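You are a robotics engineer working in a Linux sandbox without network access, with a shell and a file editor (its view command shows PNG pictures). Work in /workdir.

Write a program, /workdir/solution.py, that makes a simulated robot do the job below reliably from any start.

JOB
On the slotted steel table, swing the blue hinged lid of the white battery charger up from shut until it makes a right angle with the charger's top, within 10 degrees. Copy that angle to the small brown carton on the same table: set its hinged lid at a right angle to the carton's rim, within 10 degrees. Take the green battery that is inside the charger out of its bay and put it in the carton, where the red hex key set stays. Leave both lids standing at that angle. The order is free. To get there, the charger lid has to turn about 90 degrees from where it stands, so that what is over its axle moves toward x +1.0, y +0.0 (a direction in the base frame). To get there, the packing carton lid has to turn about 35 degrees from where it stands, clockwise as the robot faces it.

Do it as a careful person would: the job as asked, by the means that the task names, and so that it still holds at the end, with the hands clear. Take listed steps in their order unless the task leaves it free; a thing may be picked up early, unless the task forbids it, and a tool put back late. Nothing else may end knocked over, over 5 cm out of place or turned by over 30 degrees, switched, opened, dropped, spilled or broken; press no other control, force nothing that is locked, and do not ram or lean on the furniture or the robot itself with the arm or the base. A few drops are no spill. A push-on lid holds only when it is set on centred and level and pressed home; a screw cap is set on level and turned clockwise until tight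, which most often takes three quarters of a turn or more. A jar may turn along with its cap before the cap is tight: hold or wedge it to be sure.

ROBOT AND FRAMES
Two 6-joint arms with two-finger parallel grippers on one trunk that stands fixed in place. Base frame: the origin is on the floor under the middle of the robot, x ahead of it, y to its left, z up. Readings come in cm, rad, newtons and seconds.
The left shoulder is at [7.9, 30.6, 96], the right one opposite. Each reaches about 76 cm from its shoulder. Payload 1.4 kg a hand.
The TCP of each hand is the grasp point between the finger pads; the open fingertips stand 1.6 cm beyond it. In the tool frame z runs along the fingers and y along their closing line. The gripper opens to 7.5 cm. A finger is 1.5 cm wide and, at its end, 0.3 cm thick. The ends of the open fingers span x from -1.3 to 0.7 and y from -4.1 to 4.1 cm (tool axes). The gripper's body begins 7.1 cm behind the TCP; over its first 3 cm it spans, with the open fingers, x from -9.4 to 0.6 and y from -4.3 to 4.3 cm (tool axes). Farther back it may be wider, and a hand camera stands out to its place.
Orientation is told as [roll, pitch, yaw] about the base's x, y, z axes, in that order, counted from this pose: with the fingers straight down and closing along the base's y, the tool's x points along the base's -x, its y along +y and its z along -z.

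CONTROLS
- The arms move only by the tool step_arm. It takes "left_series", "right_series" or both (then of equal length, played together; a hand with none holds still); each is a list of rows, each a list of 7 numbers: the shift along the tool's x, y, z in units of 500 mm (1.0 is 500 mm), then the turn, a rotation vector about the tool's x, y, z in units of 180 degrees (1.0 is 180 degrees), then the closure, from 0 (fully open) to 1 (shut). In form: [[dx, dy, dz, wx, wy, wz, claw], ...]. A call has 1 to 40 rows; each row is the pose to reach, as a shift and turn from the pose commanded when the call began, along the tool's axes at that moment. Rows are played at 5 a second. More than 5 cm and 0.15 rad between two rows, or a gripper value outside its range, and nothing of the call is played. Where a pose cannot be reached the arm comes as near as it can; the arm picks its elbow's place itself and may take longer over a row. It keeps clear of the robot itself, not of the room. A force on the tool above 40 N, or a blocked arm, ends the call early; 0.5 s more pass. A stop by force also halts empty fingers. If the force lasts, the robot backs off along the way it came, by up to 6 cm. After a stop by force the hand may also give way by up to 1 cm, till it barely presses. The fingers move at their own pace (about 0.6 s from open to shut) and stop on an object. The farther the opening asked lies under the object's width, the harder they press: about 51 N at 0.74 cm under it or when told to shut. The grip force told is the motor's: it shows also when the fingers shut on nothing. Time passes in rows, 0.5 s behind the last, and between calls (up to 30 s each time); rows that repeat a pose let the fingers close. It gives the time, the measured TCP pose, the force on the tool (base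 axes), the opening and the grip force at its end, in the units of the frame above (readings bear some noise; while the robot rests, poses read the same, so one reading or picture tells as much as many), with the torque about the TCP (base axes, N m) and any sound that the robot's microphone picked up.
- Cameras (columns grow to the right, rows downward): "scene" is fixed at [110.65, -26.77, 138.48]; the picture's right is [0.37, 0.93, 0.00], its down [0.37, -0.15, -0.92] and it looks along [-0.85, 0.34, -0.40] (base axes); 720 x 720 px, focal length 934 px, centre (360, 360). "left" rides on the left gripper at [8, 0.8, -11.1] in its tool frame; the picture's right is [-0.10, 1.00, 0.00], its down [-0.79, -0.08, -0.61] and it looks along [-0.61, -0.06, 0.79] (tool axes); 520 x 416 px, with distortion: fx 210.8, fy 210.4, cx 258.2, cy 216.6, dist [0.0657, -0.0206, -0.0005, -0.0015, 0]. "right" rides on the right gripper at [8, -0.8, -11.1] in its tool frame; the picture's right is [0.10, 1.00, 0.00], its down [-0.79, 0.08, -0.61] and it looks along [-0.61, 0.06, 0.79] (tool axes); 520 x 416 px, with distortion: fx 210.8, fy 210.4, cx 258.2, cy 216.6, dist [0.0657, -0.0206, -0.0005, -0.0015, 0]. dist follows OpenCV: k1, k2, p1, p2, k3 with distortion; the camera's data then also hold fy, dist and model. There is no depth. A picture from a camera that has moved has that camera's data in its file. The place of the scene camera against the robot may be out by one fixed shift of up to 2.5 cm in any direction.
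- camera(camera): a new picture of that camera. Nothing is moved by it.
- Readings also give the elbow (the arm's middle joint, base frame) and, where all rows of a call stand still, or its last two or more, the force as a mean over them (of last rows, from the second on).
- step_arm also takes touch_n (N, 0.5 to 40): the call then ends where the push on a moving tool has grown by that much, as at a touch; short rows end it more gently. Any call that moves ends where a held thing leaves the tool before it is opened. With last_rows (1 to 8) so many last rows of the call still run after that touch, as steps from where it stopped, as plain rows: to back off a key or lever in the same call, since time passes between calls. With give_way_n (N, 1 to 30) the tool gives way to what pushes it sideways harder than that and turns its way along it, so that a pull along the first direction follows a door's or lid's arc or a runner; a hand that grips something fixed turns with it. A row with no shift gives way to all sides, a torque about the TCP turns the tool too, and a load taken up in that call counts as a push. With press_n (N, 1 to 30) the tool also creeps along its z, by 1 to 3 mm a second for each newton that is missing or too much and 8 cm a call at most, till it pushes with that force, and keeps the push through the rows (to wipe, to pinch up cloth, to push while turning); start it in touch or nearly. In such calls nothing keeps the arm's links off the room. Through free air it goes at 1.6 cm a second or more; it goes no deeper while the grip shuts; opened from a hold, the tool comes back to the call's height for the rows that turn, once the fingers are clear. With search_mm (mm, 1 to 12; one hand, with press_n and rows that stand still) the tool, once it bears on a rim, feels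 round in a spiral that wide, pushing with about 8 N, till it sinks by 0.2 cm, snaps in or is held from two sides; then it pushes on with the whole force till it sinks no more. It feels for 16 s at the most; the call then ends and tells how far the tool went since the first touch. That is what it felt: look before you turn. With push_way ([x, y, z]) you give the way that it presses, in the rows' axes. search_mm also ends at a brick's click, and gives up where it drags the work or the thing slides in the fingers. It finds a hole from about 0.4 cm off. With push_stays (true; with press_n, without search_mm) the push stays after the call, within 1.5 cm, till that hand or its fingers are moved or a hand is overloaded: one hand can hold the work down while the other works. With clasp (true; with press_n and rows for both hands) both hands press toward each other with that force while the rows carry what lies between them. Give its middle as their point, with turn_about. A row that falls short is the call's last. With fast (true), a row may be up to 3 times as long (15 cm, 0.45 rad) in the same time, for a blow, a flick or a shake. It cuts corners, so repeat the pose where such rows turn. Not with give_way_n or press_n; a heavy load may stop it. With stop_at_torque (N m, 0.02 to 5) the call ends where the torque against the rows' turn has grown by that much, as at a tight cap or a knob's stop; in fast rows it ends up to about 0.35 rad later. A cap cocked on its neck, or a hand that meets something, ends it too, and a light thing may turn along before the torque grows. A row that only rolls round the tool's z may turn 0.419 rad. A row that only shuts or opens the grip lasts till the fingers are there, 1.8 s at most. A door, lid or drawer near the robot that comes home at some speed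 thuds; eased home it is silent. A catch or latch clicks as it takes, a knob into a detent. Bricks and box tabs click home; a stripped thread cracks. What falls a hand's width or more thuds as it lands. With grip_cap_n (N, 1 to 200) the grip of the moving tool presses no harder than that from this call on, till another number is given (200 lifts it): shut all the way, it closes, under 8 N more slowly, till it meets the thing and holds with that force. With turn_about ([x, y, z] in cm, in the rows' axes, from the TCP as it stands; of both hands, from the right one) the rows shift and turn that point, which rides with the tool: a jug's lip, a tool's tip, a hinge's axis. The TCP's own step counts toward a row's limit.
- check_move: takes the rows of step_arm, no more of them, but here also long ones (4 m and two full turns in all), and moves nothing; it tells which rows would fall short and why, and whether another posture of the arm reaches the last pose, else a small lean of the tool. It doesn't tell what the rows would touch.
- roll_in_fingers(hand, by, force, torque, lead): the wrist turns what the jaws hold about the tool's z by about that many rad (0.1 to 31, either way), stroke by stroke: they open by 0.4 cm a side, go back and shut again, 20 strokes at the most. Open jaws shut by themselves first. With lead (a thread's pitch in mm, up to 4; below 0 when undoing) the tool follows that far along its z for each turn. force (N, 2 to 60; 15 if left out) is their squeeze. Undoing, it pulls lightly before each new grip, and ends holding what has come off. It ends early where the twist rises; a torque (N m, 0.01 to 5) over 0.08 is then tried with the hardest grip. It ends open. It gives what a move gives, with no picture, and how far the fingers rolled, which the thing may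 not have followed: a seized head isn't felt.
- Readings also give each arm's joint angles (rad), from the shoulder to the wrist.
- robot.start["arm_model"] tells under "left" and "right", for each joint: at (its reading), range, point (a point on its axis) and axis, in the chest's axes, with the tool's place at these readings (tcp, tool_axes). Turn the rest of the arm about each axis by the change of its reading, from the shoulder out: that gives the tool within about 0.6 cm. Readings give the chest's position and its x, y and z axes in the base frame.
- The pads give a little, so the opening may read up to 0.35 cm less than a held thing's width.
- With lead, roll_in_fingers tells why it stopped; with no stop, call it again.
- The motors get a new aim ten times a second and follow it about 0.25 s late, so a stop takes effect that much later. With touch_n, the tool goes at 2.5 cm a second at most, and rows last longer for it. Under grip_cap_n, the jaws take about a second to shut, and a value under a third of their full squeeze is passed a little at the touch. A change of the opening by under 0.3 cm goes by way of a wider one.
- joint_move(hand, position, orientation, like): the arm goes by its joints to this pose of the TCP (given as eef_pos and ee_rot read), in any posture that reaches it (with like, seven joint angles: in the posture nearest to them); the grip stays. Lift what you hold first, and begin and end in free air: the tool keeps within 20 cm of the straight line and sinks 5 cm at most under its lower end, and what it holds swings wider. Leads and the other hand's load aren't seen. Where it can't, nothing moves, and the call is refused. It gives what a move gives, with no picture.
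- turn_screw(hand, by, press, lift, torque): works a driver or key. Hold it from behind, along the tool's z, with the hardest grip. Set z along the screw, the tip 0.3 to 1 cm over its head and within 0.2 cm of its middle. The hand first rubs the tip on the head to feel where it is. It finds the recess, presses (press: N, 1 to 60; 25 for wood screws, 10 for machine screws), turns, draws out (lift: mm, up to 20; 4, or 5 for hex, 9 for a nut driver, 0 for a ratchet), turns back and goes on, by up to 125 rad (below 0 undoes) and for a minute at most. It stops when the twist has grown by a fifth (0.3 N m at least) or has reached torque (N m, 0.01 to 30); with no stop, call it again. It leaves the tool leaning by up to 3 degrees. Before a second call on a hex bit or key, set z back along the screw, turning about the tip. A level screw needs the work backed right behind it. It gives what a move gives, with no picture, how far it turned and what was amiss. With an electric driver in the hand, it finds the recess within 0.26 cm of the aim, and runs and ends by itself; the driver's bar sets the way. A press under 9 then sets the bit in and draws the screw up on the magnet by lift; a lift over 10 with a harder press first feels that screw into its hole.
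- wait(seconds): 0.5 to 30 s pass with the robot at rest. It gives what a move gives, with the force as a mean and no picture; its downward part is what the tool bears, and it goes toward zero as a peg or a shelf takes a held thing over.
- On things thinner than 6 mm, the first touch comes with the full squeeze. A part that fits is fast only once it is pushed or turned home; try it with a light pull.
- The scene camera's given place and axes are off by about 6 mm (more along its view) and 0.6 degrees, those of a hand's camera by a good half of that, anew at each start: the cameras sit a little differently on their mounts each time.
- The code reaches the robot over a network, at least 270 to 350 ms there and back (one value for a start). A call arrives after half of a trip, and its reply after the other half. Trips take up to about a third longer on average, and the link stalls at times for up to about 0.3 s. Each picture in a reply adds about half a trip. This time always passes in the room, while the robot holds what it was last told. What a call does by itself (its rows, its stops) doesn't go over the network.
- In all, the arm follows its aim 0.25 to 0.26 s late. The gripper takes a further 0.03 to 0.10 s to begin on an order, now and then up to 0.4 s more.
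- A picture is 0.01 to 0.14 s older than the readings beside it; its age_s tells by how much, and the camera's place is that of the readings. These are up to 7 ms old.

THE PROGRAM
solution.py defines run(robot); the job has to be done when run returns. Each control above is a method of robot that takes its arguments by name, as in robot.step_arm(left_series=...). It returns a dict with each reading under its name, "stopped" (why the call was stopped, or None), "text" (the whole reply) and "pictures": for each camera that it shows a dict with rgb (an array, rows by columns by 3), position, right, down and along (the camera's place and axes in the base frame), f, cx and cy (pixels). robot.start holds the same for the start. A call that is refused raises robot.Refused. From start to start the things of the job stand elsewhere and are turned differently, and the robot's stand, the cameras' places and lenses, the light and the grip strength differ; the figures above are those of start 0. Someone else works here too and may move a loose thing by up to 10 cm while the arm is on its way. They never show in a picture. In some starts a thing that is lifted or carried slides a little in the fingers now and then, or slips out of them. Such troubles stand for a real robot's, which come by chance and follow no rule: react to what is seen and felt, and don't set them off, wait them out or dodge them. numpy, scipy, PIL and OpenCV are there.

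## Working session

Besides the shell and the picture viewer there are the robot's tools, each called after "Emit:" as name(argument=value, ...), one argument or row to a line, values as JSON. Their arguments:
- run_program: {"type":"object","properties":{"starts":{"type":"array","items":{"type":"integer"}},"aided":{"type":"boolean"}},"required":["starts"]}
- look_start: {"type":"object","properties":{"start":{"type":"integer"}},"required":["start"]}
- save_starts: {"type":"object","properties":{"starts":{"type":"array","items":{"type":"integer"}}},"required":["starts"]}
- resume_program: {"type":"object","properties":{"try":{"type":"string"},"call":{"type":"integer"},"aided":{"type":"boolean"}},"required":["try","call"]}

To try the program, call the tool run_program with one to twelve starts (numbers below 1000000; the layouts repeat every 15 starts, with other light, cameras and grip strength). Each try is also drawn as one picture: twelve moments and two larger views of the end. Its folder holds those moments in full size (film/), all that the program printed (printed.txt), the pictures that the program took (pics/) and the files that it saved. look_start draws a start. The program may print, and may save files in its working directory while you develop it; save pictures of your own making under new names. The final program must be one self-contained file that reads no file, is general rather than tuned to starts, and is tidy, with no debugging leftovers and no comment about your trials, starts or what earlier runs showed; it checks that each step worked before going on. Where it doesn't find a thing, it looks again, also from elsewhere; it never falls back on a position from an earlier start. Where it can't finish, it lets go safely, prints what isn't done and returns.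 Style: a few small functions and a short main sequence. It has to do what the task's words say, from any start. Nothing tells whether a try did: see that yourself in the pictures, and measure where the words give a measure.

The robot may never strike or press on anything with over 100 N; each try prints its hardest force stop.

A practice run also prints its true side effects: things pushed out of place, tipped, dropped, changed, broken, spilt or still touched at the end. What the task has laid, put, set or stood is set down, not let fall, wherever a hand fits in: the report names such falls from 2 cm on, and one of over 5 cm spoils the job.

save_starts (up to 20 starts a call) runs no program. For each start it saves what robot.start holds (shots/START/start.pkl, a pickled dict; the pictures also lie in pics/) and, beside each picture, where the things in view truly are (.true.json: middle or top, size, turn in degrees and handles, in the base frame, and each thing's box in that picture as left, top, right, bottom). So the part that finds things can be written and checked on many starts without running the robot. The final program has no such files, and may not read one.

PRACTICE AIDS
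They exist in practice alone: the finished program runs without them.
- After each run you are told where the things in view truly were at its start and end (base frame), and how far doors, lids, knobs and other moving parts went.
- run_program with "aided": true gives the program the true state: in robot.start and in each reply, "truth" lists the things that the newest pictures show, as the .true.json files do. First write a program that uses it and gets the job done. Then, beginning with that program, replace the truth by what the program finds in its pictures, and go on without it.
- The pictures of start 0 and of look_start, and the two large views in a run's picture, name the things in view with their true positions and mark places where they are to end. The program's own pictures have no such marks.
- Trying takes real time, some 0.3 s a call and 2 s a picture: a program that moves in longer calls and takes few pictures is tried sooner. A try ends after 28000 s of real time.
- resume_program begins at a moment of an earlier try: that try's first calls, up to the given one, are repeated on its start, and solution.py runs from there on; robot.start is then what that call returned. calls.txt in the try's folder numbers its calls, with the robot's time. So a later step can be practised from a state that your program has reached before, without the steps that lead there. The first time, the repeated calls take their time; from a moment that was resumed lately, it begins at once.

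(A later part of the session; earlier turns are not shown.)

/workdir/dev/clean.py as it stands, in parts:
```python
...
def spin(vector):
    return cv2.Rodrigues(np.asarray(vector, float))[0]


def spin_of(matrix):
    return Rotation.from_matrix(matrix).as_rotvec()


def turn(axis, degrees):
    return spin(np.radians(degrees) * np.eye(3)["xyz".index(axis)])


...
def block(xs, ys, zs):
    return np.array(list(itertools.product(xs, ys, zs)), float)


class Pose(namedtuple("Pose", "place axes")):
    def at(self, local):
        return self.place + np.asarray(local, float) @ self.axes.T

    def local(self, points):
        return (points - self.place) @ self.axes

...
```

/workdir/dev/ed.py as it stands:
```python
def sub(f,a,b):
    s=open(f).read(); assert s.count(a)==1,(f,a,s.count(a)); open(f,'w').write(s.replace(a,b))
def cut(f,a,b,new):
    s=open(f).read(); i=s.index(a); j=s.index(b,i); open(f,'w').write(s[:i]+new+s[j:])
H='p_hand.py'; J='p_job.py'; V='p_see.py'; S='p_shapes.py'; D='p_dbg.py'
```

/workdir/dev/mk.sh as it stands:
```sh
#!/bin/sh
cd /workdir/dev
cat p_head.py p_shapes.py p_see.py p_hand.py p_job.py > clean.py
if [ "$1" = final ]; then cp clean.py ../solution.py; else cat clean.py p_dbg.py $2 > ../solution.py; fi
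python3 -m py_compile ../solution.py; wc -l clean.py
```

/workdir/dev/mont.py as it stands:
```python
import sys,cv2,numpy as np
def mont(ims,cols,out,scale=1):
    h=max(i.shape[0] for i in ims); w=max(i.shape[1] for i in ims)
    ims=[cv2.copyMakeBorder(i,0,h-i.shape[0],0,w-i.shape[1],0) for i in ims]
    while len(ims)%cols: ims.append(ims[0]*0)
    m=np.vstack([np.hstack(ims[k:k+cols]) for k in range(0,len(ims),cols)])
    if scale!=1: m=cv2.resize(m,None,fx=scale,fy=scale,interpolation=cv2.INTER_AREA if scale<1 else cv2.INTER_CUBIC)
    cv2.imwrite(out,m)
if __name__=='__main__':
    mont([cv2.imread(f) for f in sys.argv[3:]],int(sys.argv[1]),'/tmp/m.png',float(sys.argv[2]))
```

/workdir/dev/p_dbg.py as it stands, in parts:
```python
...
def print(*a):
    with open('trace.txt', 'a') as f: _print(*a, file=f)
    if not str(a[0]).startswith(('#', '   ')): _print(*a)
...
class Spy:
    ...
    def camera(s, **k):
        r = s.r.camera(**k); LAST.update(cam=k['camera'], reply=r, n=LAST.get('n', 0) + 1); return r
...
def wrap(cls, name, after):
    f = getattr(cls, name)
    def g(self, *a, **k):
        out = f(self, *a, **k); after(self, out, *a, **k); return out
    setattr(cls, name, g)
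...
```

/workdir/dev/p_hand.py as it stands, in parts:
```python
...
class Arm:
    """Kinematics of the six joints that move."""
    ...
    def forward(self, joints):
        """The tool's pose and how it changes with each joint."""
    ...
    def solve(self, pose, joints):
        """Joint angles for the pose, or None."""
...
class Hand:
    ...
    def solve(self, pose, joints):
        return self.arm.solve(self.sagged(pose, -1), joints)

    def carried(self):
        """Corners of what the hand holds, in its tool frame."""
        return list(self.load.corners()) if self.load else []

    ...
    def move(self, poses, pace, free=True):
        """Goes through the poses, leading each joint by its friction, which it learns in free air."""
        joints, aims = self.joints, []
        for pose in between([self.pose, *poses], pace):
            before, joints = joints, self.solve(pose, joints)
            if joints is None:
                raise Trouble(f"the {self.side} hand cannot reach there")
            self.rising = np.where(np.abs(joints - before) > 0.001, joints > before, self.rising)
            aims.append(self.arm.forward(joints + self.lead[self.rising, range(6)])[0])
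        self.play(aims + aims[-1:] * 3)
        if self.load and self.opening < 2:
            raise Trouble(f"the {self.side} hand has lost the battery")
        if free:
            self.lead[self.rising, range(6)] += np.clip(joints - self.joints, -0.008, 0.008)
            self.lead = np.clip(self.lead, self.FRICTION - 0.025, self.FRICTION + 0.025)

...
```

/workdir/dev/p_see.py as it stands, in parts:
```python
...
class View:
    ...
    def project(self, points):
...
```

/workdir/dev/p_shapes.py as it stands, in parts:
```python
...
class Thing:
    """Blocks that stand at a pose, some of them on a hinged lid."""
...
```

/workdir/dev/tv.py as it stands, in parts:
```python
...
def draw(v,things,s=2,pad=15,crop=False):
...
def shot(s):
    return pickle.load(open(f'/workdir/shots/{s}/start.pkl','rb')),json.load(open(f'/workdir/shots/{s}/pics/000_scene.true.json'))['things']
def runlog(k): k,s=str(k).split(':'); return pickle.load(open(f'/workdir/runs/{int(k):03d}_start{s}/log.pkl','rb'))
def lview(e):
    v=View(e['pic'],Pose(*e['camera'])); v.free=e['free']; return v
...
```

View /tmp/m.png

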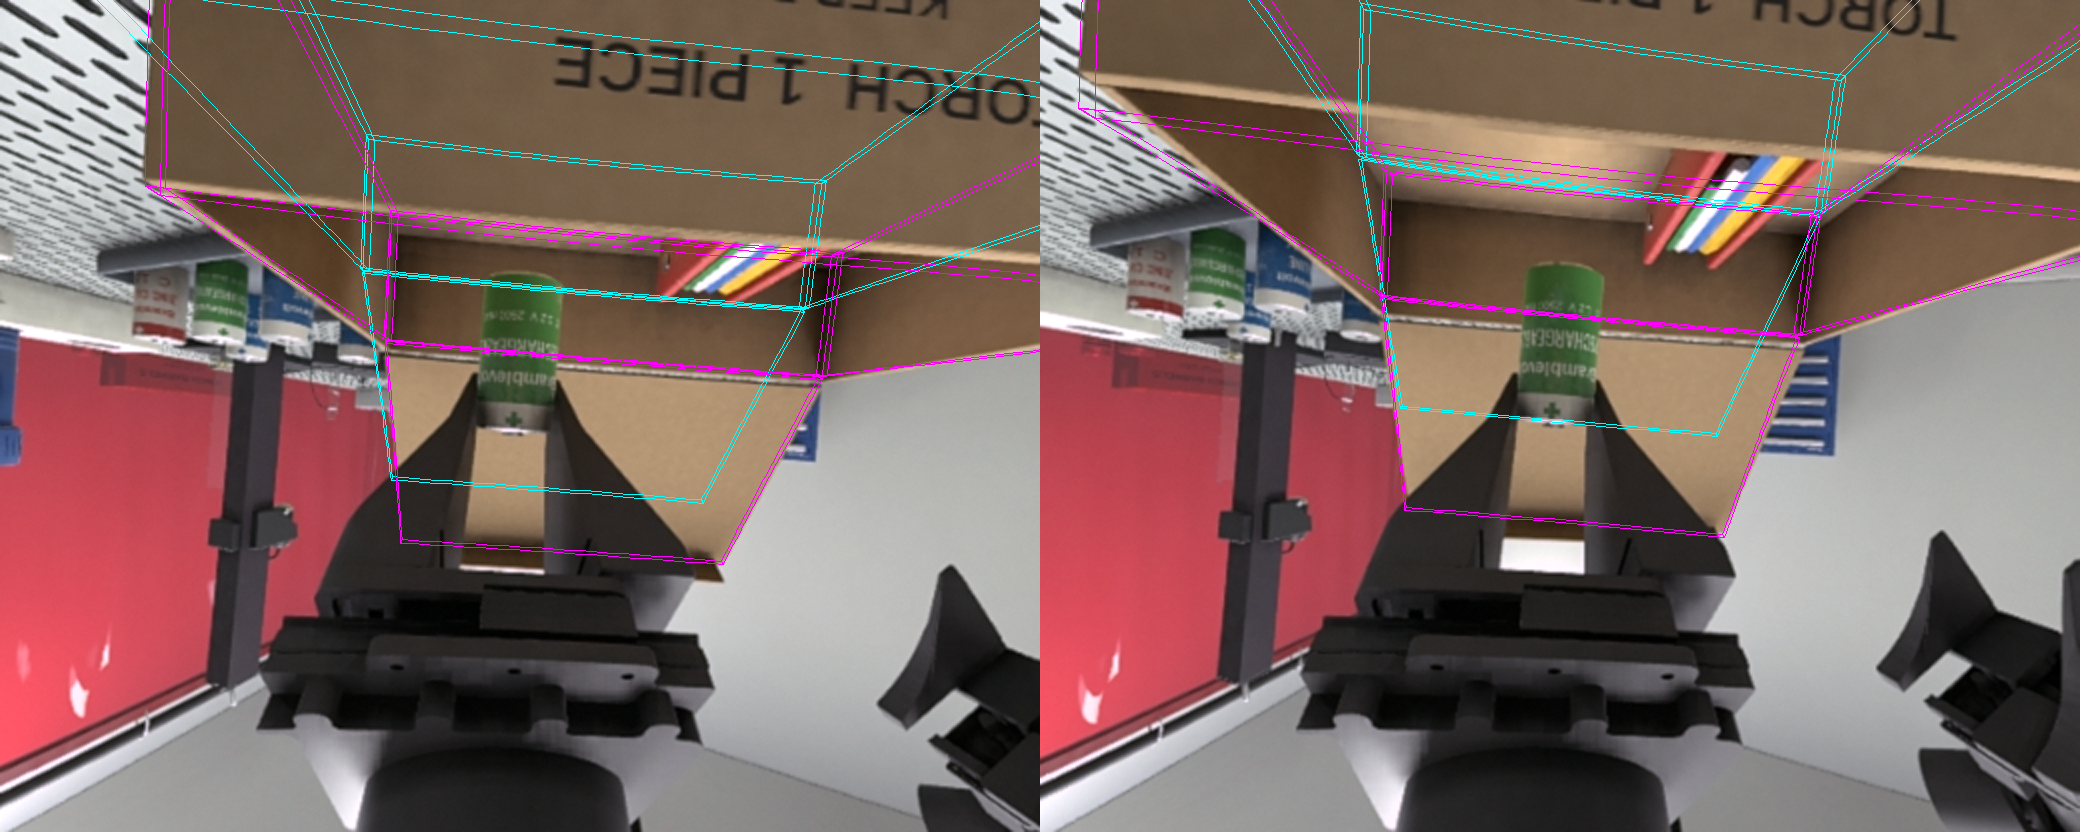

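```bash
cd /workdir/dev; ls ../runs/022_start310/film; python3 - <<'E'
from tv import *
L=runlog('22:310'); ims=[]
for n in (46,48,50,53):
    e=[x for x in L if x['n']==n][0]
    print(n,e['pic'].get('age_s'),[{k:v for k,v in x.items()} for x in e['truth'] if 'carton' in x['name'] or 'hex' in x['name']])
for n in (48,50):
    e=[x for x in L if x['n']==n][0]; v=lview(e); im=draw(v,[])
    for x in e['truth']:
        if 'centre' in x and 'size' in x:
            C=np.array(x['centre'])+block(*[(-s/2,s/2) for s in x['size']])@turn('z',x['yaw']).T
            for a,b in C[Thing.EDGES]:
                P=np.linspace(a,b,30); P=P[v.camera.local(P)[:,2]>1.5]
                if len(P)>1: cv2.polylines(im,[np.round(v.project(P)*2).astype(np.int32)],False,(255,255,0),1)
    ims.append(im)
mont(ims,2,'/tmp/m.png')
E
```

```text
00_0s.png
01_18s.png
02_43s.png
03_64s.png
04_88s.png
05_110s.png
06_174s.png
07_202s.png
08_252s.png
09_291s.png
10_348s.png
11_351s.png
46 0.09 [{'name': 'packing carton lid', 'centre': [58.3, 22.6, 97.6], 'handles': [[59.9, 26.4, 103.3]], 'moves': 'turns', 'axis': [-0.92, 0.4, 0.0], 'pivot': [56.5, 18.6, 91.1], 'now': 125.0, 'shut_open': [0.0, 125.0]}, {'name': 'packing carton', 'centre': [53.7, 12.2, 88.0], 'size': [22.0, 14.0, 6.0], 'yaw': -24.0, 'tilt': 0, 'foot_top_z': [85.0, 91.0]}, {'name': 'hex key set', 'centre': [50.5, 13.6, 86.7], 'size': [10.5, 3.6, 2.8], 'yaw': -114.0, 'tilt': 0, 'foot_top_z': [85.3, 88.1]}]
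48 0.105 [{'name': 'packing carton lid', 'centre': [58.3, 22.6, 97.6], 'handles': [[59.9, 26.4, 103.3]], 'moves': 'turns', 'axis': [-0.92, 0.4, 0.0], 'pivot': [56.5, 18.6, 91.1], 'now': 125.0, 'shut_open': [0.0, 125.0]}, {'name': 'packing carton', 'centre': [53.7, 12.2, 88.0], 'size': [22.0, 14.0, 6.0], 'yaw': -24.0, 'tilt': 0, 'foot_top_z': [85.0, 91.0]}, {'name': 'hex key set', 'centre': [50.5, 13.6, 86.7], 'size': [10.5, 3.6, 2.8], 'yaw': -114.0, 'tilt': 0, 'foot_top_z': [85.3, 88.1]}]
50 0.113 [{'name': 'packing carton lid', 'centre': [58.3, 22.6, 97.6], 'handles': [[59.9, 26.4, 103.3]], 'moves': 'turns', 'axis': [-0.92, 0.4, 0.0], 'pivot': [56.5, 18.6, 91.1], 'now': 125.0, 'shut_open': [0.0, 125.0]}, {'name': 'packing carton', 'centre': [53.7, 12.2, 88.0], 'size': [22.0, 14.0, 6.0], 'yaw': -24.0, 'tilt': 0, 'foot_top_z': [85.0, 91.0]}, {'name': 'hex key set', 'centre': [50.5, 13.6, 86.7], 'size': [10.5, 3.6, 2.8], 'yaw': -114.0, 'tilt': 0, 'foot_top_z': [85.3, 88.1]}]
53 0.109 [{'name': 'packing carton lid', 'centre': [58.3, 22.6, 97.6], 'handles': [[59.9, 26.4, 103.3]], 'moves': 'turns', 'axis': [-0.92, 0.4, 0.0], 'pivot': [56.5, 18.6, 91.1], 'now': 125.0, 'shut_open': [0.0, 125.0]}, {'name': 'packing carton', 'centre': [53.7, 12.2, 88.0], 'size': [22.0, 14.0, 6.0], 'yaw': -24.0, 'tilt': 0, 'foot_top_z': [85.0, 91.0]}, {'name': 'hex key set', 'centre': [50.5, 13.6, 86.7], 'size': [10.5, 3.6, 2.8], 'yaw': -114.0, 'tilt': 0, 'foot_top_z': [85.3, 88.1]}]
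```

View /tmp/m.png

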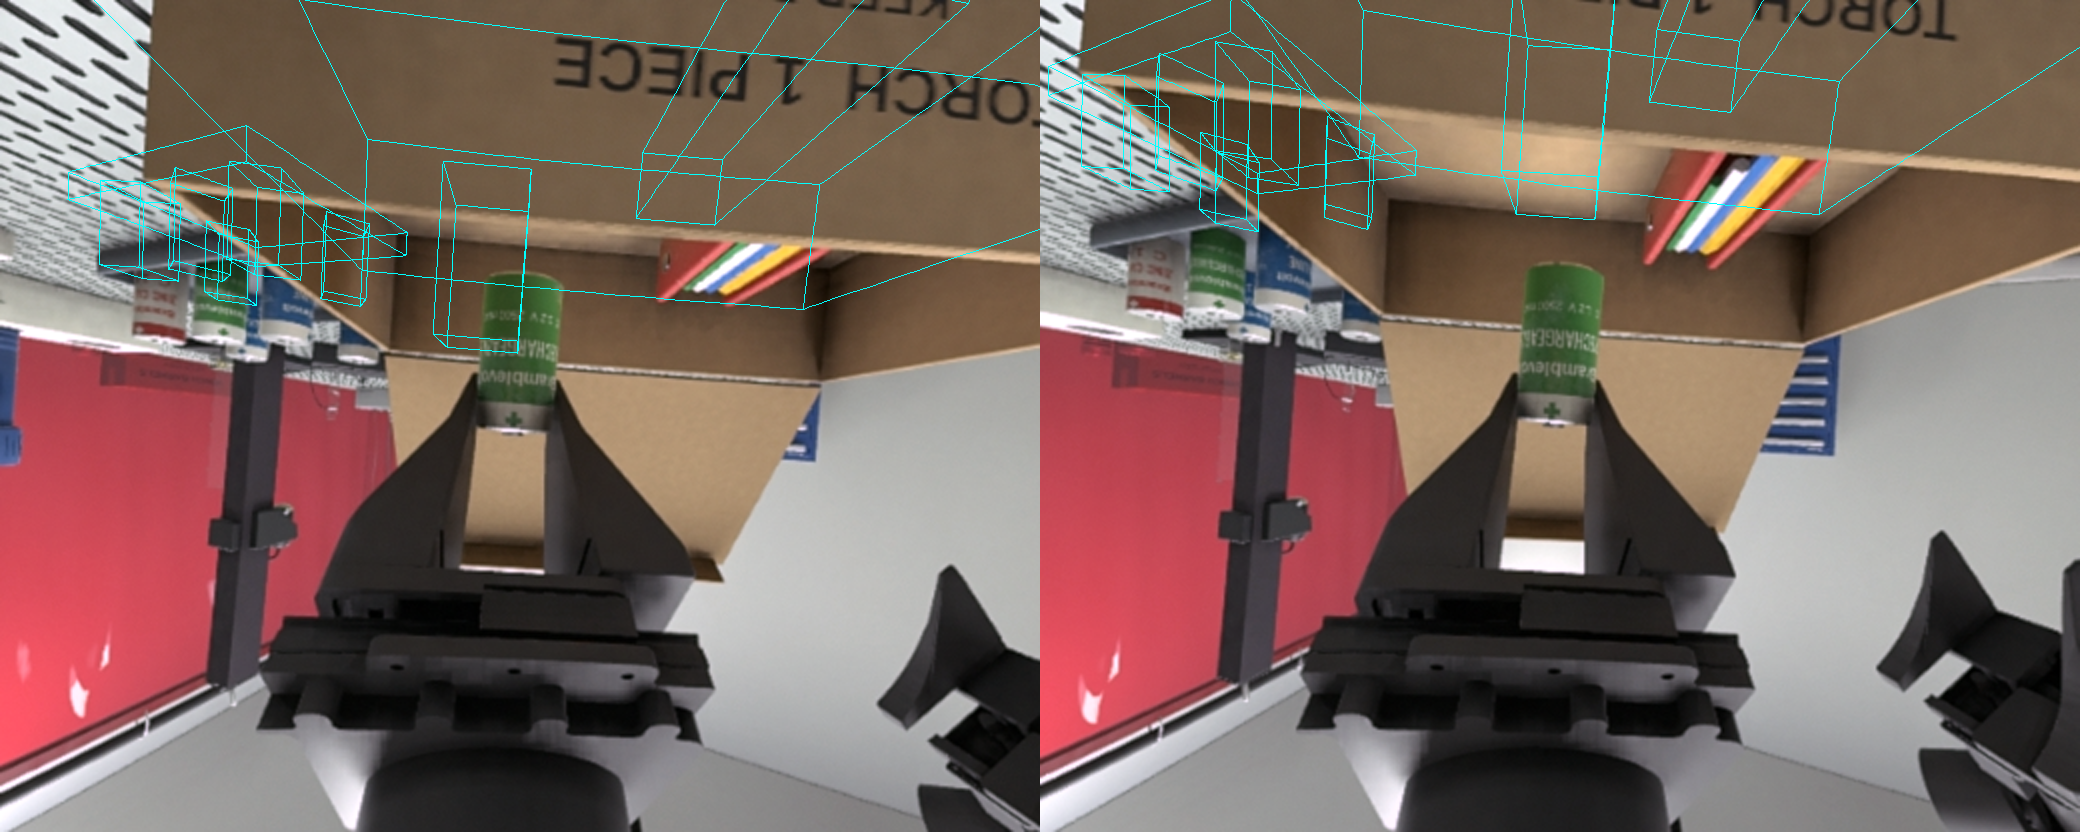

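```bash
cd /workdir/dev; cat > sag2.py <<'E'
from tv import *
st,_=shot(0); arms={s:Arm(st,s) for s in ('left','right')}
out=[]
for d in sorted(glob.glob('/workdir/runs/*/log.pkl')):
    name=d.split('/')[-2]
    if int(name[:3])<11: continue
    for e in pickle.load(open(d,'rb')):
        if e.get('cam','scene')=='scene' or 'pose' not in e or not e.get('truth'): continue
        pose=Pose(*e['pose']); p=e['pic']; pic=Pose(np.array(p['position']),spin(spin_of(np.column_stack([p['right'],p['down'],p['along']]))))
        B=[x for x in e['truth'] if x['name']=='rechargeable battery' and norm(np.array(x['centre'])-pose.place)<9 and x['centre'][2]>89.2 and x['tilt']<30]
        if not B: continue
        maxes=np.array([[-0.10 if e['cam']=='left' else 0.1,1,0],[-0.79,-0.08 if e['cam']=='left' else .08,-0.61],[-0.61,-0.06 if e['cam']=='left' else .06,0.79]]).T
        maxes=spin(spin_of(maxes)); ra=pic.axes@maxes.T; read=Pose(pic.place-ra@[8,0.8 if e['cam']=='left' else -0.8,-11.1],ra)
        A=arms[e['cam']]; A.low=np.full(6,-3.); A.low[2]=0.0; q=A.solve(read,A.zero)
        print(name,e['n'],e['cam'],q,'pose',pose.place,'zerr %.2f'%(B[0]['centre'][2]+1.8-pose.place[2]))
E
python3 sag2.py;  python3 - <<'E'
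import pickle,numpy as np
np.set_printoptions(precision=2,suppress=True,linewidth=170)
D=pickle.load(open('/tmp/sag.pkl','rb'))
for e in sorted(D,key=lambda e:e['q'][2])[:14]: print(e['run'],e['side'],e['n'],e['slots'],e['q'],np.degrees(e['w']),'dz %.2f'%e['dz'],e['xy'])
E
```

```text
011_start105 28 right [0.93 0.35 1.69 0.18 1.91 0.23] pose [40.49  8.05 96.95] zerr 0.35
011_start107 62 right [1.04 0.8  0.94 0.53 2.24 0.51] pose [43.54 16.1  98.32] zerr -1.22
011_start107 64 right [1.09 0.76 1.01 0.57 2.26 0.63] pose [40.18 16.34 96.62] zerr -0.72
011_start111 55 right [0.66 0.39 1.65 0.16 1.63 0.07] pose [48.92  1.2  96.82] zerr -0.02
011_start116 26 right [0.61 0.33 1.72 0.14 1.65 0.03] pose [48.74 -1.4  96.4 ] zerr 0.30
014_start120 36 right [0.5  0.52 1.37 0.39 1.6  0.02] pose [54.61 -4.15 97.47] zerr -0.27
014_start120 72 left [0.39 0.65 1.02 1.08 1.99 0.85] pose [53.1  15.57 97.46] zerr -0.86
014_start120 74 left [0.35 0.65 1.04 1.04 2.   0.82] pose [53.99 17.41 97.3 ] zerr -0.90
014_start122 29 right [ 0.77  0.98  0.63  0.49  1.37 -0.17] pose [51.16 18.01 98.48] zerr -2.98
014_start122 32 right [ 0.78  1.    0.6   0.51  1.38 -0.16] pose [50.86 18.1  97.48] zerr -0.78
014_start122 35 right [ 0.77  1.01  0.6   0.51  1.37 -0.17] pose [50.92 17.91 96.78] zerr -0.88
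014_start122 41 right [0.52 0.52 1.37 0.33 1.6  0.03] pose [54.08 -3.07 97.16] zerr -0.26
014_start122 62 left [0.26 0.56 1.19 0.79 1.7  0.3 ] pose [54.91 18.55 97.08] zerr 0.32
014_start126 35 right [0.67 0.57 1.29 0.44 1.63 0.07] pose [50.48  3.6  97.  ] zerr 0.30
014_start131 29 right [0.67 0.54 1.33 0.45 1.87 0.25] pose [50.83  1.32 97.2 ] zerr 0.00
016_start300 38 right [ 0.52  0.42  1.53  0.32  1.52 -0.05] pose [51.12 -3.63 96.8 ] zerr 0.00
016_start300 62 right [ 0.54  0.62  1.11  0.77  1.54 -0.04] pose [50.82 -3.22 96.96] zerr -0.16
016_start300 81 left [0.36 0.71 0.92 1.1  2.01 0.84] pose [55.   16.54 97.72] zerr -0.32
017_start302 38 right [0.6  0.44 1.49 0.29 1.55 0.  ] pose [50.12 -0.4  97.36] zerr -0.16
017_start302 58 left [0.26 0.59 1.14 0.78 1.71 0.3 ] pose [56.4  18.64 97.6 ] zerr -0.20
017_start303 50 right [0.37 0.43 1.54 0.48 1.84 0.3 ] pose [ 54.6  -14.71  95.61] zerr -2.61
017_start303 52 right [0.38 0.48 1.67 0.11 1.89 0.27] pose [ 57.86 -14.16  93.43] zerr -0.43
017_start303 61 right [ 0.51  0.92  0.68  0.76  1.37 -0.12] pose [59.22  2.38 98.07] zerr 2.93
017_start304 38 right [ 0.52  0.86  0.87  0.56  1.16 -0.32] pose [57.45  5.37 97.05] zerr 0.15
017_start304 40 right [ 0.54  0.82  0.98  0.46  1.39 -0.14] pose [58.67  4.23 96.42] zerr 0.18
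017_start307 37 right [ 0.57  0.57  1.27  0.41  1.63 -0.  ] pose [53.9  -0.3  98.11] zerr -0.31
017_start308 52 right [ 0.56  0.96  0.69  0.6   1.13 -0.36] pose [56.62  9.14 97.61] zerr -0.61
017_start309 32 right [ 0.31  0.68  1.04  0.78  1.21 -0.49] pose [56.85 -9.07 97.94] zerr -0.44
017_start310 75 right [ 0.42  0.33  1.88 -0.05  1.91  0.34] pose [ 52.53 -14.12  92.48] zerr 0.52
017_start310 77 right [ 0.4   0.34  1.85 -0.09  1.88  0.3 ] pose [ 54.21 -14.25  93.39] zerr -0.39
017_start310 84 right [ 0.65  0.85  0.88  0.31  1.39 -0.08] pose [55.95 10.3  97.47] zerr 1.83
017_start310 86 right [ 0.67  0.89  0.78  0.37  1.37 -0.07] pose [55.21 11.75 98.09] zerr 1.91
017_start312 35 right [ 0.74  0.79  0.92  0.52  1.42 -0.12] pose [49.36 12.36 97.31] zerr -0.41
017_start312 37 right [ 0.73  0.71  1.07  0.48  1.4  -0.14] pose [47.89 10.89 97.08] zerr -0.38
022_start126 50 right [0.68 0.57 1.29 0.43 1.63 0.08] pose [50.37  4.38 97.31] zerr -0.21
022_start126 52 right [0.62 0.54 1.35 0.41 1.6  0.07] pose [51.28  1.61 97.44] zerr -0.44
022_start303 48 right [ 0.51  0.94  0.64  0.77  1.37 -0.12] pose [59.08  2.78 97.9 ] zerr 0.00
022_start307 38 right [ 0.56  0.57  1.29  0.41  1.62 -0.  ] pose [53.78 -0.71 97.22] zerr 0.08
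022_start310 48 right [ 0.58  0.99  0.62  0.49  1.12 -0.3 ] pose [56.4  10.13 97.39] zerr -2.99
022_start310 56 right [0.48 0.55 1.31 0.31 1.51 0.01] pose [55.59 -3.74 97.33] zerr -0.43
022_start310 76 left [0.36 0.7  0.93 0.92 1.58 0.03] pose [55.45 11.08 97.99] zerr -0.09
022_start303 right 53 67 [ 0.49  1.05  0.47  0.82  1.37 -0.12] [-0.47 -3.14  1.25] dz 0.32 [2.15 0.18]
022_start308 left 122 66 [0.38 1.   0.49 1.15 1.73 0.29] [ 0.73 -2.27  0.46] dz 0.59 [-0.77 -0.95]
022_start303 right 32 77 [0.25 0.92 0.56 0.92 1.74 0.22] [-1.29 -2.69  1.34] dz -0.07 [-0.26 -0.21]
014_start120 right 48 145 [ 0.3   1.    0.64  1.19  0.78 -1.24] [-1.59  2.39 -0.72] dz 0.30 [-0.61  0.29]
017_start303 right 61 68 [ 0.51  0.92  0.68  0.76  1.37 -0.12] [-0.7  -3.72  0.99] dz -0.10 [-0.08  0.24]
019_start307 right 52 130 [0.16 0.84 0.73 0.79 1.69 0.07] [ 1.64  2.83 -2.4 ] dz -0.13 None
022_start308 left 120 76 [0.42 0.83 0.8  1.01 1.73 0.29] [-0.05 -1.85  0.19] dz 0.33 [-0.66 -0.7 ]
014_start122 left 53 177 [0.67 0.87 0.82 0.86 1.83 0.47] [ 3.78  0.48 -0.53] dz 0.09 [-0.43  1.03]
017_start310 right 91 26 [ 0.67  0.87  0.82  0.32  1.37 -0.07] [-6.64  2.8   1.01] dz -1.81 [-1.02 -1.4 ]
017_start304 right 21 71 [0.26 0.8  0.83 0.71 1.78 0.18] [ 0.72 -1.18  0.43] dz -0.19 [-0.55 -0.02]
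017_start308 right 19 104 [0.17 0.77 0.85 0.73 1.72 0.12] [1.18 1.1  0.48] dz 0.09 [ 0.22 -0.55]
017_start303 right 26 64 [0.25 0.79 0.85 0.7  1.75 0.21] [-1.38 -2.79  1.24] dz -0.02 [-0.29 -0.26]
022_start308 right 33 107 [0.17 0.74 0.87 0.74 1.72 0.12] [1.24 1.2  0.49] dz 0.09 [ 0.19 -0.57]
017_start310 right 84 26 [ 0.65  0.85  0.88  0.31  1.39 -0.08] [-7.17  4.06 -0.05] dz -0.99 [ 0.43 -1.38]
```

```bash
cd /workdir/dev; cat > sag3.py <<'E'
from tv import *
D=pickle.load(open('/tmp/sag.pkl','rb')); st,_=shot(0); arms={s:Arm(st,s) for s in ('left','right')}
G=[e for e in D if e['q'][2]>1.0 and e['slots']>50]
def res(p,G):
    r=[]
    for e in G:
        read,pic=Pose(*e['read']),Pose(*e['pic']); dp=np.cross(e['w'],pic.place-read.at(p))
        r.append([*(e['xy']-dp[:2] if e['xy'] is not None else (np.nan,np.nan)),e['dz']-dp[2]])
    return np.array(r)
f=least_squares(lambda p:np.nan_to_num(res(p,G)).ravel(),[0,0,-15],loss='soft_l1',f_scale=.3); print(f.x,np.sqrt(np.nanmean(res(f.x,G)**2,0)),'now',np.sqrt(np.nanmean(res([-4.3,0,-24],G)**2,0)))
# per hand-run: mean lean in tool frame / heading frame and the spread in each; joint offsets
from collections import defaultdict
g=defaultdict(list)
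for e in G: g[e['run'],e['side']].append(e)
for k,E in g.items():
    if len(E)<6 or int(k[0][:3]) in (18,19,20,21): continue
    tool=np.degrees([e['w']@Pose(*e['read']).axes for e in E]); head=np.degrees([e['w']@turn('z',np.degrees(e['q'][0])) for e in E])
    A=np.vstack([arms[k[1]].forward(e['q'])[1][3:] for e in E]); b=np.concatenate([e['w'] for e in E]); x=np.linalg.solve(A.T@A+1e-3*np.eye(6),A.T@b)
    print(k,len(E),'head',head.mean(0),'sd',head.std(0),'| tool sd',tool.std(0),'| joints sd %.2f'%np.degrees((b-A@x).std()),np.degrees(x).round(1),'dz',np.mean([e['dz'] for e in E]).round(2))
E
python3 sag3.py
```

```text
[  6.46  -0.08 -17.05] [0.65 0.43 0.26] now [1.06 0.59 0.22]
('014_start120', 'right') 19 head [ 0.16  1.67 -1.33] sd [0.22 0.32 0.14] | tool sd [0.58 0.29 0.43] | joints sd 0.13 [-0.   0.6  0.6  0.6  0.8  1.1] dz 0.26
('014_start122', 'right') 9 head [-0.59  5.26 -0.12] sd [0.22 0.11 0.18] | tool sd [1.32 0.25 1.01] | joints sd 0.17 [-0.3  1.7  1.7  1.7  0.2 -0.6] dz -0.55
('014_start122', 'left') 6 head [ 3.09  0.02 -0.07] sd [0.21 1.45 0.51] | tool sd [0.14 1.02 0.48] | joints sd 0.14 [ 1.2  0.8  0.8  0.8  2.3 -0.8] dz -0.02
('014_start126', 'right') 10 head [-1.37  1.07  0.23] sd [0.2  0.18 0.13] | tool sd [0.21 0.24 0.07] | joints sd 0.17 [ 1.3  0.3  0.3  0.3  1.7 -0.3] dz 0.05
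('014_start131', 'right') 6 head [ 0.93  2.16 -0.28] sd [0.08 0.09 0.09] | tool sd [0.07 0.09 0.08] | joints sd 0.07 [-0.4  0.8  0.8  0.8 -0.7  0.7] dz -0.44
('016_start300', 'right') 13 head [-0.06  2.2  -0.88] sd [0.27 0.32 0.15] | tool sd [0.67 0.37 0.67] | joints sd 0.17 [0.3 0.7 0.7 0.7 0.9 0.9] dz -0.13
('017_start302', 'right') 8 head [-0.88  5.36 -0.67] sd [0.17 0.08 0.17] | tool sd [0.33 0.31 0.54] | joints sd 0.14 [-0.5  1.7  1.7  1.7  0.6 -0.6] dz -0.26
('017_start302', 'left') 8 head [ 3.64 -0.5  -0.15] sd [0.25 1.66 0.57] | tool sd [0.33 0.94 0.4 ] | joints sd 0.12 [ 1.3  0.9  0.9  0.9  2.8 -0.8] dz 0.24
('017_start303', 'right') 8 head [-1.95 -2.22  1.23] sd [0.23 0.13 0.24] | tool sd [0.16 0.15 0.15] | joints sd 0.14 [-0.1 -0.9 -0.9 -0.9  0.3 -2.4] dz 0.22
('017_start307', 'right') 9 head [ 2.28  2.26 -2.32] sd [0.14 0.28 0.21] | tool sd [0.15 0.15 0.16] | joints sd 0.13 [-0.5  0.9  0.9  0.9 -0.   3. ] dz -0.32
('017_start308', 'right') 7 head [1.2  0.81 0.49] sd [0.15 0.14 0.09] | tool sd [0.07 0.07 0.07] | joints sd 0.10 [-0.2  0.3  0.3  0.3 -1.3  0.6] dz 0.07
('017_start310', 'right') 11 head [-2.79  7.66  1.14] sd [0.06 0.14 0.27] | tool sd [0.24 0.22 0.39] | joints sd 0.08 [ 0.6  2.3  2.3  2.3  1.2 -2.7] dz -0.64
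('017_start312', 'right') 7 head [-1.24  4.23  1.43] sd [0.18 0.13 0.19] | tool sd [0.13 0.1  0.28] | joints sd 0.08 [-0.6  1.2  1.2  1.2 -0.9 -2.3] dz -0.14
('022_start126', 'right') 14 head [-1.29  1.08  0.21] sd [0.15 0.17 0.15] | tool sd [0.2  0.23 0.1 ] | joints sd 0.16 [ 1.4  0.4  0.4  0.4  1.7 -0.2] dz 0.05
('022_start303', 'right') 9 head [-1.92 -2.23  1.29] sd [0.31 0.13 0.26] | tool sd [0.28 0.12 0.15] | joints sd 0.16 [-1.8 -1.  -1.  -1.  -0.9 -3.6] dz 0.21
('022_start307', 'right') 9 head [ 2.37  2.26 -2.21] sd [0.12 0.21 0.15] | tool sd [0.13 0.16 0.12] | joints sd 0.13 [-0.9  0.9  0.9  0.9 -0.4  2.7] dz -0.26
('022_start308', 'right') 10 head [1.23 0.8  0.58] sd [0.1 0.1 0.1] | tool sd [0.07 0.09 0.1 ] | joints sd 0.08 [-0.4  0.3  0.3  0.3 -1.5  0.4] dz 0.13
('022_start308', 'left') 9 head [-1.45 -1.13  0.42] sd [0.19 0.37 0.13] | tool sd [0.65 0.18 0.54] | joints sd 0.23 [ 1.2 -0.5 -0.5 -0.5  1.8  0.5] dz 0.29
('022_start310', 'right') 12 head [-2.86  7.68  1.07] sd [0.15 0.17 0.24] | tool sd [0.42 0.32 0.56] | joints sd 0.11 [ 1.   2.4  2.4  2.4  1.5 -2.5] dz -0.66
('022_start310', 'left') 8 head [ 1.29  0.54 -1.57] sd [0.89 0.42 0.23] | tool sd [0.53 0.38 0.7 ] | joints sd 0.19 [-0.3  0.5  0.5  0.5 -1.  -1.9] dz -0.19
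```

```bash
cd /workdir/dev; cat > sag4.py <<'E'
from tv import *
from collections import defaultdict
D=pickle.load(open('/tmp/sag.pkl','rb')); st,_=shot(0); arms={s:Arm(st,s) for s in ('left','right')}
g=defaultdict(list)
for e in D:
    if e['slots']>40: g[int(e['run'].split('start')[1]),e['side']].append(e)
def pred(A,e,x):
    t0,t1=A.forward(e['q'])[0],A.forward(e['q']+x[:6])[0]; loc=t0.local(e['pic'][0])
    return t1.at(loc+x[6:9])-e['pic'][0], spin_of(t1.axes@spin(x[9:12])@t0.axes.T)
def res(x,A,E):
    r=[]
    for e in E:
        dp,w=pred(A,e,x); r.append([*((e['xy']-dp[:2])/.4 if e['xy'] is not None else (0,0)),(e['dz']-dp[2])/.15,*np.degrees(e['w']-w)/.15])
    return np.r_[np.ravel(r),x[:6]/.1,x[6:9]/.3,x[9:]/.007]
for k,E in g.items():
    if len(E)<8: continue
    A=arms[k[1]]; f=least_squares(res,np.zeros(12),args=(A,E),loss='soft_l1'); r=f.fun[:-12].reshape(-1,6)*[.4,.4,.15,.15,.15,.15]
    print(k,len(E),'dq',np.degrees(f.x[:6]).round(1),'mount',f.x[6:9].round(1),np.degrees(f.x[9:]).round(1),'rms',r.std(0))
    if k==(310,'right'):
        for e,rr in zip(E,r): print('    ',e['run'][:3],e['n'],e['q'],rr)
        for q in ([0.58,0.99,0.62,0.49,1.12,-0.3],[0.48,0.55,1.31,0.31,1.51,0.01]):
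            q=np.array(q); print('   tcp shift',A.forward(q+f.x[:6])[0].place-A.forward(q)[0].place)
E
python3 sag4.py
```

```text
(120, 'right') 35 dq [-0.1  0.3 -0.5  2.   1.   1.1] mount [-0.6  0.3  0.3] [-0.3  0.  -0.1] rms [0.14 0.12 0.09 0.1  0.12 0.14]
(122, 'right') 9 dq [-0.9  2.  -2.   5.3  0.8 -1. ] mount [-0.3  0.   0.8] [-1.  -0.1 -0. ] rms [0.12 0.13 0.2  0.15 0.05 0.1 ]
(122, 'left') 8 dq [ 0.8 -0.1  0.3  2.3  2.4 -0.9] mount [-0.3  0.1 -0. ] [ 0.4 -0.1 -0. ] rms [0.39 0.4  0.12 0.19 0.12 0.1 ]
(126, 'right') 48 dq [ 0.6  0.4 -0.8  1.2  1.5 -0.7] mount [ 0.8  0.1 -0.9] [-0.4  0.1 -0.1] rms [0.24 0.42 0.1  0.16 0.12 0.13]
(126, 'left') 9 dq [-0.3  0.2 -0.1  0.4 -1.6  0.1] mount [-0.1  0.3  0. ] [-0.2 -0.1 -0.1] rms [0.07 0.15 0.05 0.06 0.06 0.08]
(300, 'right') 13 dq [0.1 0.  0.  2.  0.7 0.7] mount [ 0.1 -0.1  0.1] [-0.1  0.2  0. ] rms [0.12 0.21 0.09 0.21 0.11 0.15]
(302, 'right') 8 dq [-0.9  1.6 -1.7  4.7  0.8 -1. ] mount [-0.4  0.   0.5] [-0.3  0.7 -0. ] rms [0.13 0.16 0.19 0.12 0.09 0.12]
(302, 'left') 9 dq [ 1.  -0.4  0.4  2.6  2.7 -1.1] mount [-0.3  0.  -0.2] [ 0.1  0.1 -0. ] rms [0.26 0.48 0.14 0.14 0.11 0.14]
(303, 'right') 21 dq [ 0.4 -0.2  0.6 -3.1  1.2 -2.1] mount [ 0.5 -0.1 -0.9] [-0.5  0.1  0. ] rms [0.44 0.21 0.18 0.22 0.17 0.14]
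(304, 'right') 8 dq [-0.7  0.1  0.3 -1.7 -1.4 -0.2] mount [ 0.6  0.1 -0.9] [ 0.  -0.2 -0. ] rms [0.09 0.17 0.15 0.27 0.1  0.06]
(307, 'right') 88 dq [-0.7  0.4 -0.8  2.7 -0.1  2.7] mount [ 0.4 -0.2  0. ] [-0.1  0.4  0.1] rms [0.14 0.17 0.19 0.13 0.18 0.17]
(308, 'right') 22 dq [-0.5  0.1  0.2  0.5 -1.4  0.2] mount [-0.3 -0.3 -0. ] [-0.2  0.1  0.1] rms [0.23 0.45 0.06 0.09 0.1  0.08]
(308, 'left') 17 dq [ 1.3  0.5  0.5 -2.9  2.3  0.5] mount [ 0.1  0.1 -1.4] [ 0.3  0.5 -0. ] rms [0.35 0.21 0.19 0.27 0.23 0.25]
(309, 'right') 8 dq [-0.8  1.2 -0.9  0.7 -1.   1.7] mount [ 0.  -0.3 -0.6] [-0.7 -0.6  0.1] rms [0.2  0.22 0.18 0.42 0.22 0.28]
(310, 'right') 49 dq [ 0.6  1.  -1.1  6.8  1.6 -2.6] mount [-1.   0.3  1.4] [-0.2  0.5 -0.1] rms [0.1  0.13 0.28 0.07 0.08 0.1 ]
     017 9 [0.3  0.33 1.43 0.58 1.79 0.21] [ 0.14  0.01  0.33  0.02 -0.16 -0.14]
     017 11 [0.32 0.25 1.53 0.45 1.8  0.28] [ 0.06  0.   -0.02 -0.04 -0.01 -0.11]
     017 13 [ 0.37  0.12  2.16 -0.28  1.88  0.26] [ 0.    0.   -0.59  0.02 -0.04  0.09]
     017 17 [0.26 0.67 0.99 0.58 1.74 0.22] [ 0.21 -0.03  0.18  0.04  0.12 -0.03]
     017 19 [0.26 0.72 0.9  0.62 1.74 0.22] [ 0.17 -0.14  0.17  0.03  0.1  -0.17]
     017 23 [0.33 0.23 1.54 0.46 1.79 0.28] [ 0.08 -0.11 -0.03  0.08 -0.01 -0.04]
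     017 25 [0.28 0.46 1.19 0.56 1.76 0.25] [ 0.18  0.17  0.07  0.01 -0.06  0.09]
     017 30 [0.25 0.65 1.02 0.56 1.74 0.24] [0.19 0.23 0.18 0.06 0.11 0.21]
     017 34 [0.32 0.23 1.53 0.47 1.79 0.28] [ 0.09 -0.08 -0.01  0.03  0.01 -0.01]
     017 35 [0.32 0.23 1.53 0.47 1.79 0.28] [ 0.07 -0.07 -0.04  0.05 -0.03 -0.05]
     017 38 [ 0.34  0.31  1.9  -0.14  1.73  0.18] [ 0.   -0.39 -0.22  0.01  0.02 -0.15]
     017 75 [ 0.42  0.33  1.88 -0.05  1.91  0.34] [-0.02 -0.03 -0.19 -0.09  0.01 -0.04]
     017 77 [ 0.4   0.34  1.85 -0.09  1.88  0.3 ] [-0.07  0.15 -0.26 -0.08 -0.06  0.2 ]
     021 9 [0.31 0.33 1.4  0.61 1.79 0.21] [ 0.15  0.03  0.29  0.02 -0.17 -0.19]
     021 11 [0.32 0.25 1.51 0.48 1.78 0.28] [ 0.06  0.01  0.07 -0.02  0.07 -0.06]
     021 13 [ 0.37  0.09  2.2  -0.29  1.89  0.26] [-0.1  -0.13 -0.61  0.04 -0.03  0.04]
     021 24 [0.33 0.25 1.52 0.45 1.78 0.27] [ 0.18 -0.06  0.08 -0.04  0.12 -0.02]
     021 26 [0.27 0.54 1.04 0.65 1.74 0.24] [ 0.23  0.19  0.1   0.1  -0.11  0.14]
     021 35 [0.32 0.24 1.49 0.5  1.79 0.29] [ 0.01  0.27  0.23 -0.12 -0.01 -0.01]
     021 37 [ 0.37  0.08  2.22 -0.29  1.89  0.25] [ 0.   -0.09 -0.61  0.04 -0.06 -0.04]
     021 46 [0.33 0.24 1.52 0.46 1.79 0.27] [ 0.16 -0.02 -0.03  0.02  0.02 -0.1 ]
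     021 48 [0.28 0.5  1.11 0.6  1.75 0.25] [ 0.27  0.23  0.1  -0.   -0.03  0.12]
     021 57 [0.32 0.23 1.52 0.47 1.79 0.28] [ 0.07  0.12  0.14 -0.03 -0.03  0.18]
     021 59 [ 0.37  0.09  2.2  -0.28  1.88  0.26] [-0.04 -0.09 -0.58  0.03 -0.03 -0.05]
     021 68 [0.32 0.24 1.53 0.44 1.78 0.27] [ 0.12 -0.09  0.03  0.05  0.1   0.01]
     021 70 [0.28 0.49 1.14 0.61 1.76 0.25] [0.25 0.19 0.21 0.06 0.   0.09]
     021 79 [0.32 0.23 1.51 0.48 1.79 0.28] [ 0.01  0.18  0.14 -0.04 -0.13  0.16]
     021 81 [ 0.38  0.08  2.22 -0.29  1.89  0.26] [ 0.07 -0.12 -0.6   0.04 -0.01  0.03]
     021 90 [0.33 0.23 1.55 0.44 1.79 0.27] [ 0.18 -0.02 -0.05  0.01  0.01 -0.04]
     021 92 [0.28 0.52 1.09 0.63 1.75 0.24] [ 0.27  0.18  0.15 -0.01 -0.01  0.1 ]
     021 100 [0.32 0.22 1.5  0.5  1.78 0.28] [ 0.03  0.2   0.14 -0.05 -0.08  0.11]
     021 102 [ 0.38  0.06  2.23 -0.28  1.9   0.27] [-0.04 -0.12 -0.61  0.03 -0.03  0.01]
     021 113 [0.33 0.23 1.53 0.46 1.79 0.28] [ 0.12 -0.02  0.03 -0.02  0.12  0.01]
     021 115 [ 0.38  0.08  2.21 -0.29  1.9   0.26] [-0.01 -0.12 -0.61  0.    0.01 -0.  ]
     021 126 [0.33 0.24 1.54 0.45 1.78 0.27] [ 0.19 -0.04 -0.06  0.04  0.03 -0.06]
     021 128 [0.28 0.52 1.08 0.63 1.75 0.25] [ 0.34  0.29  0.2  -0.06  0.04  0.04]
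     022 9 [0.3  0.33 1.42 0.58 1.79 0.21] [ 0.15 -0.01  0.28  0.07 -0.18 -0.15]
     022 11 [0.32 0.25 1.51 0.48 1.8  0.28] [ 0.08 -0.01  0.03  0.07  0.03  0.01]
     022 13 [ 0.38  0.1   2.18 -0.28  1.89  0.26] [ 0.    0.   -0.6   0.01  0.03 -0.02]
     022 17 [ 0.32  0.29  1.86 -0.06  1.82  0.23] [-0.03  0.04 -0.26 -0.13 -0.06  0.19]
     022 21 [0.32 0.24 1.5  0.47 1.78 0.27] [-0.    0.14  0.11 -0.12 -0.06  0.07]
     022 23 [ 0.36  0.09  2.05 -0.08  1.86  0.27] [-0.03 -0.08 -0.46  0.01 -0.03 -0.03]
     022 29 [0.31 0.31 1.73 0.08 1.81 0.24] [-0.01  0.09 -0.13 -0.09  0.06  0.1 ]
     022 31 [0.28 0.45 1.4  0.34 1.78 0.24] [ 0.1   0.09  0.02 -0.09  0.01 -0.1 ]
     022 33 [0.26 0.66 0.99 0.59 1.75 0.23] [ 0.24  0.03  0.14  0.02  0.09 -0.12]
     022 37 [0.32 0.24 1.51 0.48 1.79 0.28] [ 0.14 -0.02  0.02 -0.02  0.09 -0.05]
     022 38 [0.32 0.24 1.51 0.48 1.79 0.28] [ 0.13 -0.02  0.01  0.02  0.07  0.01]
     022 41 [ 0.4   0.33  1.86 -0.1   1.89  0.3 ] [ 0.01 -0.08 -0.26 -0.06 -0.08 -0.03]
     022 56 [0.48 0.55 1.31 0.31 1.51 0.01] [ 0.    0.   -0.   -0.32  0.15 -0.02]
   tcp shift [-1.26 -0.76 -2.38]
   tcp shift [-1.47 -0.86 -2.11]
(310, 'left') 14 dq [-0.5  0.8 -1.1  2.3 -1.5 -2.2] mount [-0.1  0.1  0.5] [-0.4 -0.4 -0. ] rms [0.51 0.17 0.09 0.12 0.1  0.17]
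(312, 'right') 48 dq [-0.7 -0.4 -1.   5.  -0.5 -2.3] mount [-0.1  0.6  1. ] [-0.4  0.1 -0.1] rms [0.16 0.11 0.15 0.07 0.1  0.12]
```

```bash
cd /workdir/dev; python3 - <<'E'
from ed import *
sub(H,'''    def carried(self):''','''    def droop(self, joints):
        """How much farther a hand that sags may sink as its elbow comes near to straight."""
        return 20 * max(0, 0.28 + 1.6 * np.sqrt(max(0, self.lean[1])) - joints[2])

    def carried(self):''')
sub(J,'''                if joints is None:
                    break
''','''                if joints is None or (room := room - hand.droop(joints)) < least:
                    break
''')
E
cat > x_drop.py <<'E'

# practice harness: opens the fingers once in the middle of a carrying move
import zlib
_step = Spy.step_arm
DROP = {}
def step_with_drop(s, **k):
    side = 'left' if 'left_series' in k else 'right'
    rows = k[side + '_series']
    if not DROP:
        rng = np.random.default_rng(zlib.crc32(s.start['pictures']['scene']['rgb'].tobytes()))
        DROP.update(count=0, which=int(rng.choice([2, 3, 3, 3, 3])), at=rng.uniform(0.15, 0.8))
    if HANDS[side].load and 'grip_cap_n' not in k:
        DROP['count'] += 1
        if DROP['count'] == DROP['which']:
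            i = int(DROP['at'] * (len(rows) - 4)) + 1
            for r in rows[i:i + 2]: r[6] = 0.5
            print('   ** DROP', DROP, i, len(rows))
    return _step(s, **k)
Spy.step_arm = step_with_drop
HANDS = {}
wrap(Hand, '__init__', lambda h, out, *a: HANDS.update({h.side: h}))
E
./mk.sh dev x_drop.py; cat tr.sh; head -c 1500 sim.py
```

```text
995 clean.py
#!/bin/sh
# trace of a run (number, start) without the plain moves
f=$(ls -d /workdir/runs/$(printf %03d $1)_start$2)/trace.txt
if [ "$3" = all ]; then cat $f; else grep -v "pace 2.5\|pace 1.5" $f; fi | tr -s ' ' | sed 's/\[ /[/g;s/ \]/]/g' | cut -c1-170
"""offline planner check: perfect arms, true things"""
from tv import *
import traceback
camera_mount=lambda *a: Pose(np.array([8,0,-11.1]),np.eye(3))
class Fake:
    Refused=KeyError
    def __init__(s,st):
        s.start=st; s.r=dict(st); s.arm={k:Arm(st,k) for k in('left','right')}; s.worst={}
    def step_arm(s,**k):
        side='left' if 'left_series' in k else 'right'; rows=np.array(k[side+'_series']); h=s.cell.hands[side=='left']; a=s.arm[side]
        r=s.r; r[side+'_opening']=max(7.5*(1-rows[-1,6]),2.5 if k.get('grip_cap_n',0)==30 or h.load and k.get("grip_cap_n")!=200 else 3.5 if rows[-1,6]==1 else 0); r['text']=''
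        return r
def fmove(self,poses,pace,free=True):
    q=self.joints; f=self.robot; cloud=np.vstack([filled(p) for p in hand_parts(self.opening)+self.carried()]); w=9
    for p in between([self.pose,*poses],pace):
        q=self.solve(p,q)
        if q is None: raise Trouble('cannot reach')
        if pace==2.5: w=min(w,f.cell.room(self,p.at(cloud))); f.minx=min(f.minx,p.at(cloud)[:,0].min())
    if pace==2.5: f.out.append(f'{self.side[0]}{w:.1f}')
    qq=np.zeros(7); qq[Arm.JOINTS]=q; f.r[self.side+'_joint angles']=qq; self.note(f.r); self.aim=self.read
Hand.move=fmove
class V:
    def cover(s,*a): return 0
Hand.look=Hand.glance=lambda s:V(); green_spots=lambda *a:[]; Cell.overview=lambda s:V()
def sight(s,name,view):
    if name=='battery':
        ch=s.things['charger']; s.things[name]=Thing(STANDING,Pose(ch.pose.at(BAYS[0]) if s.let_go is None e
```

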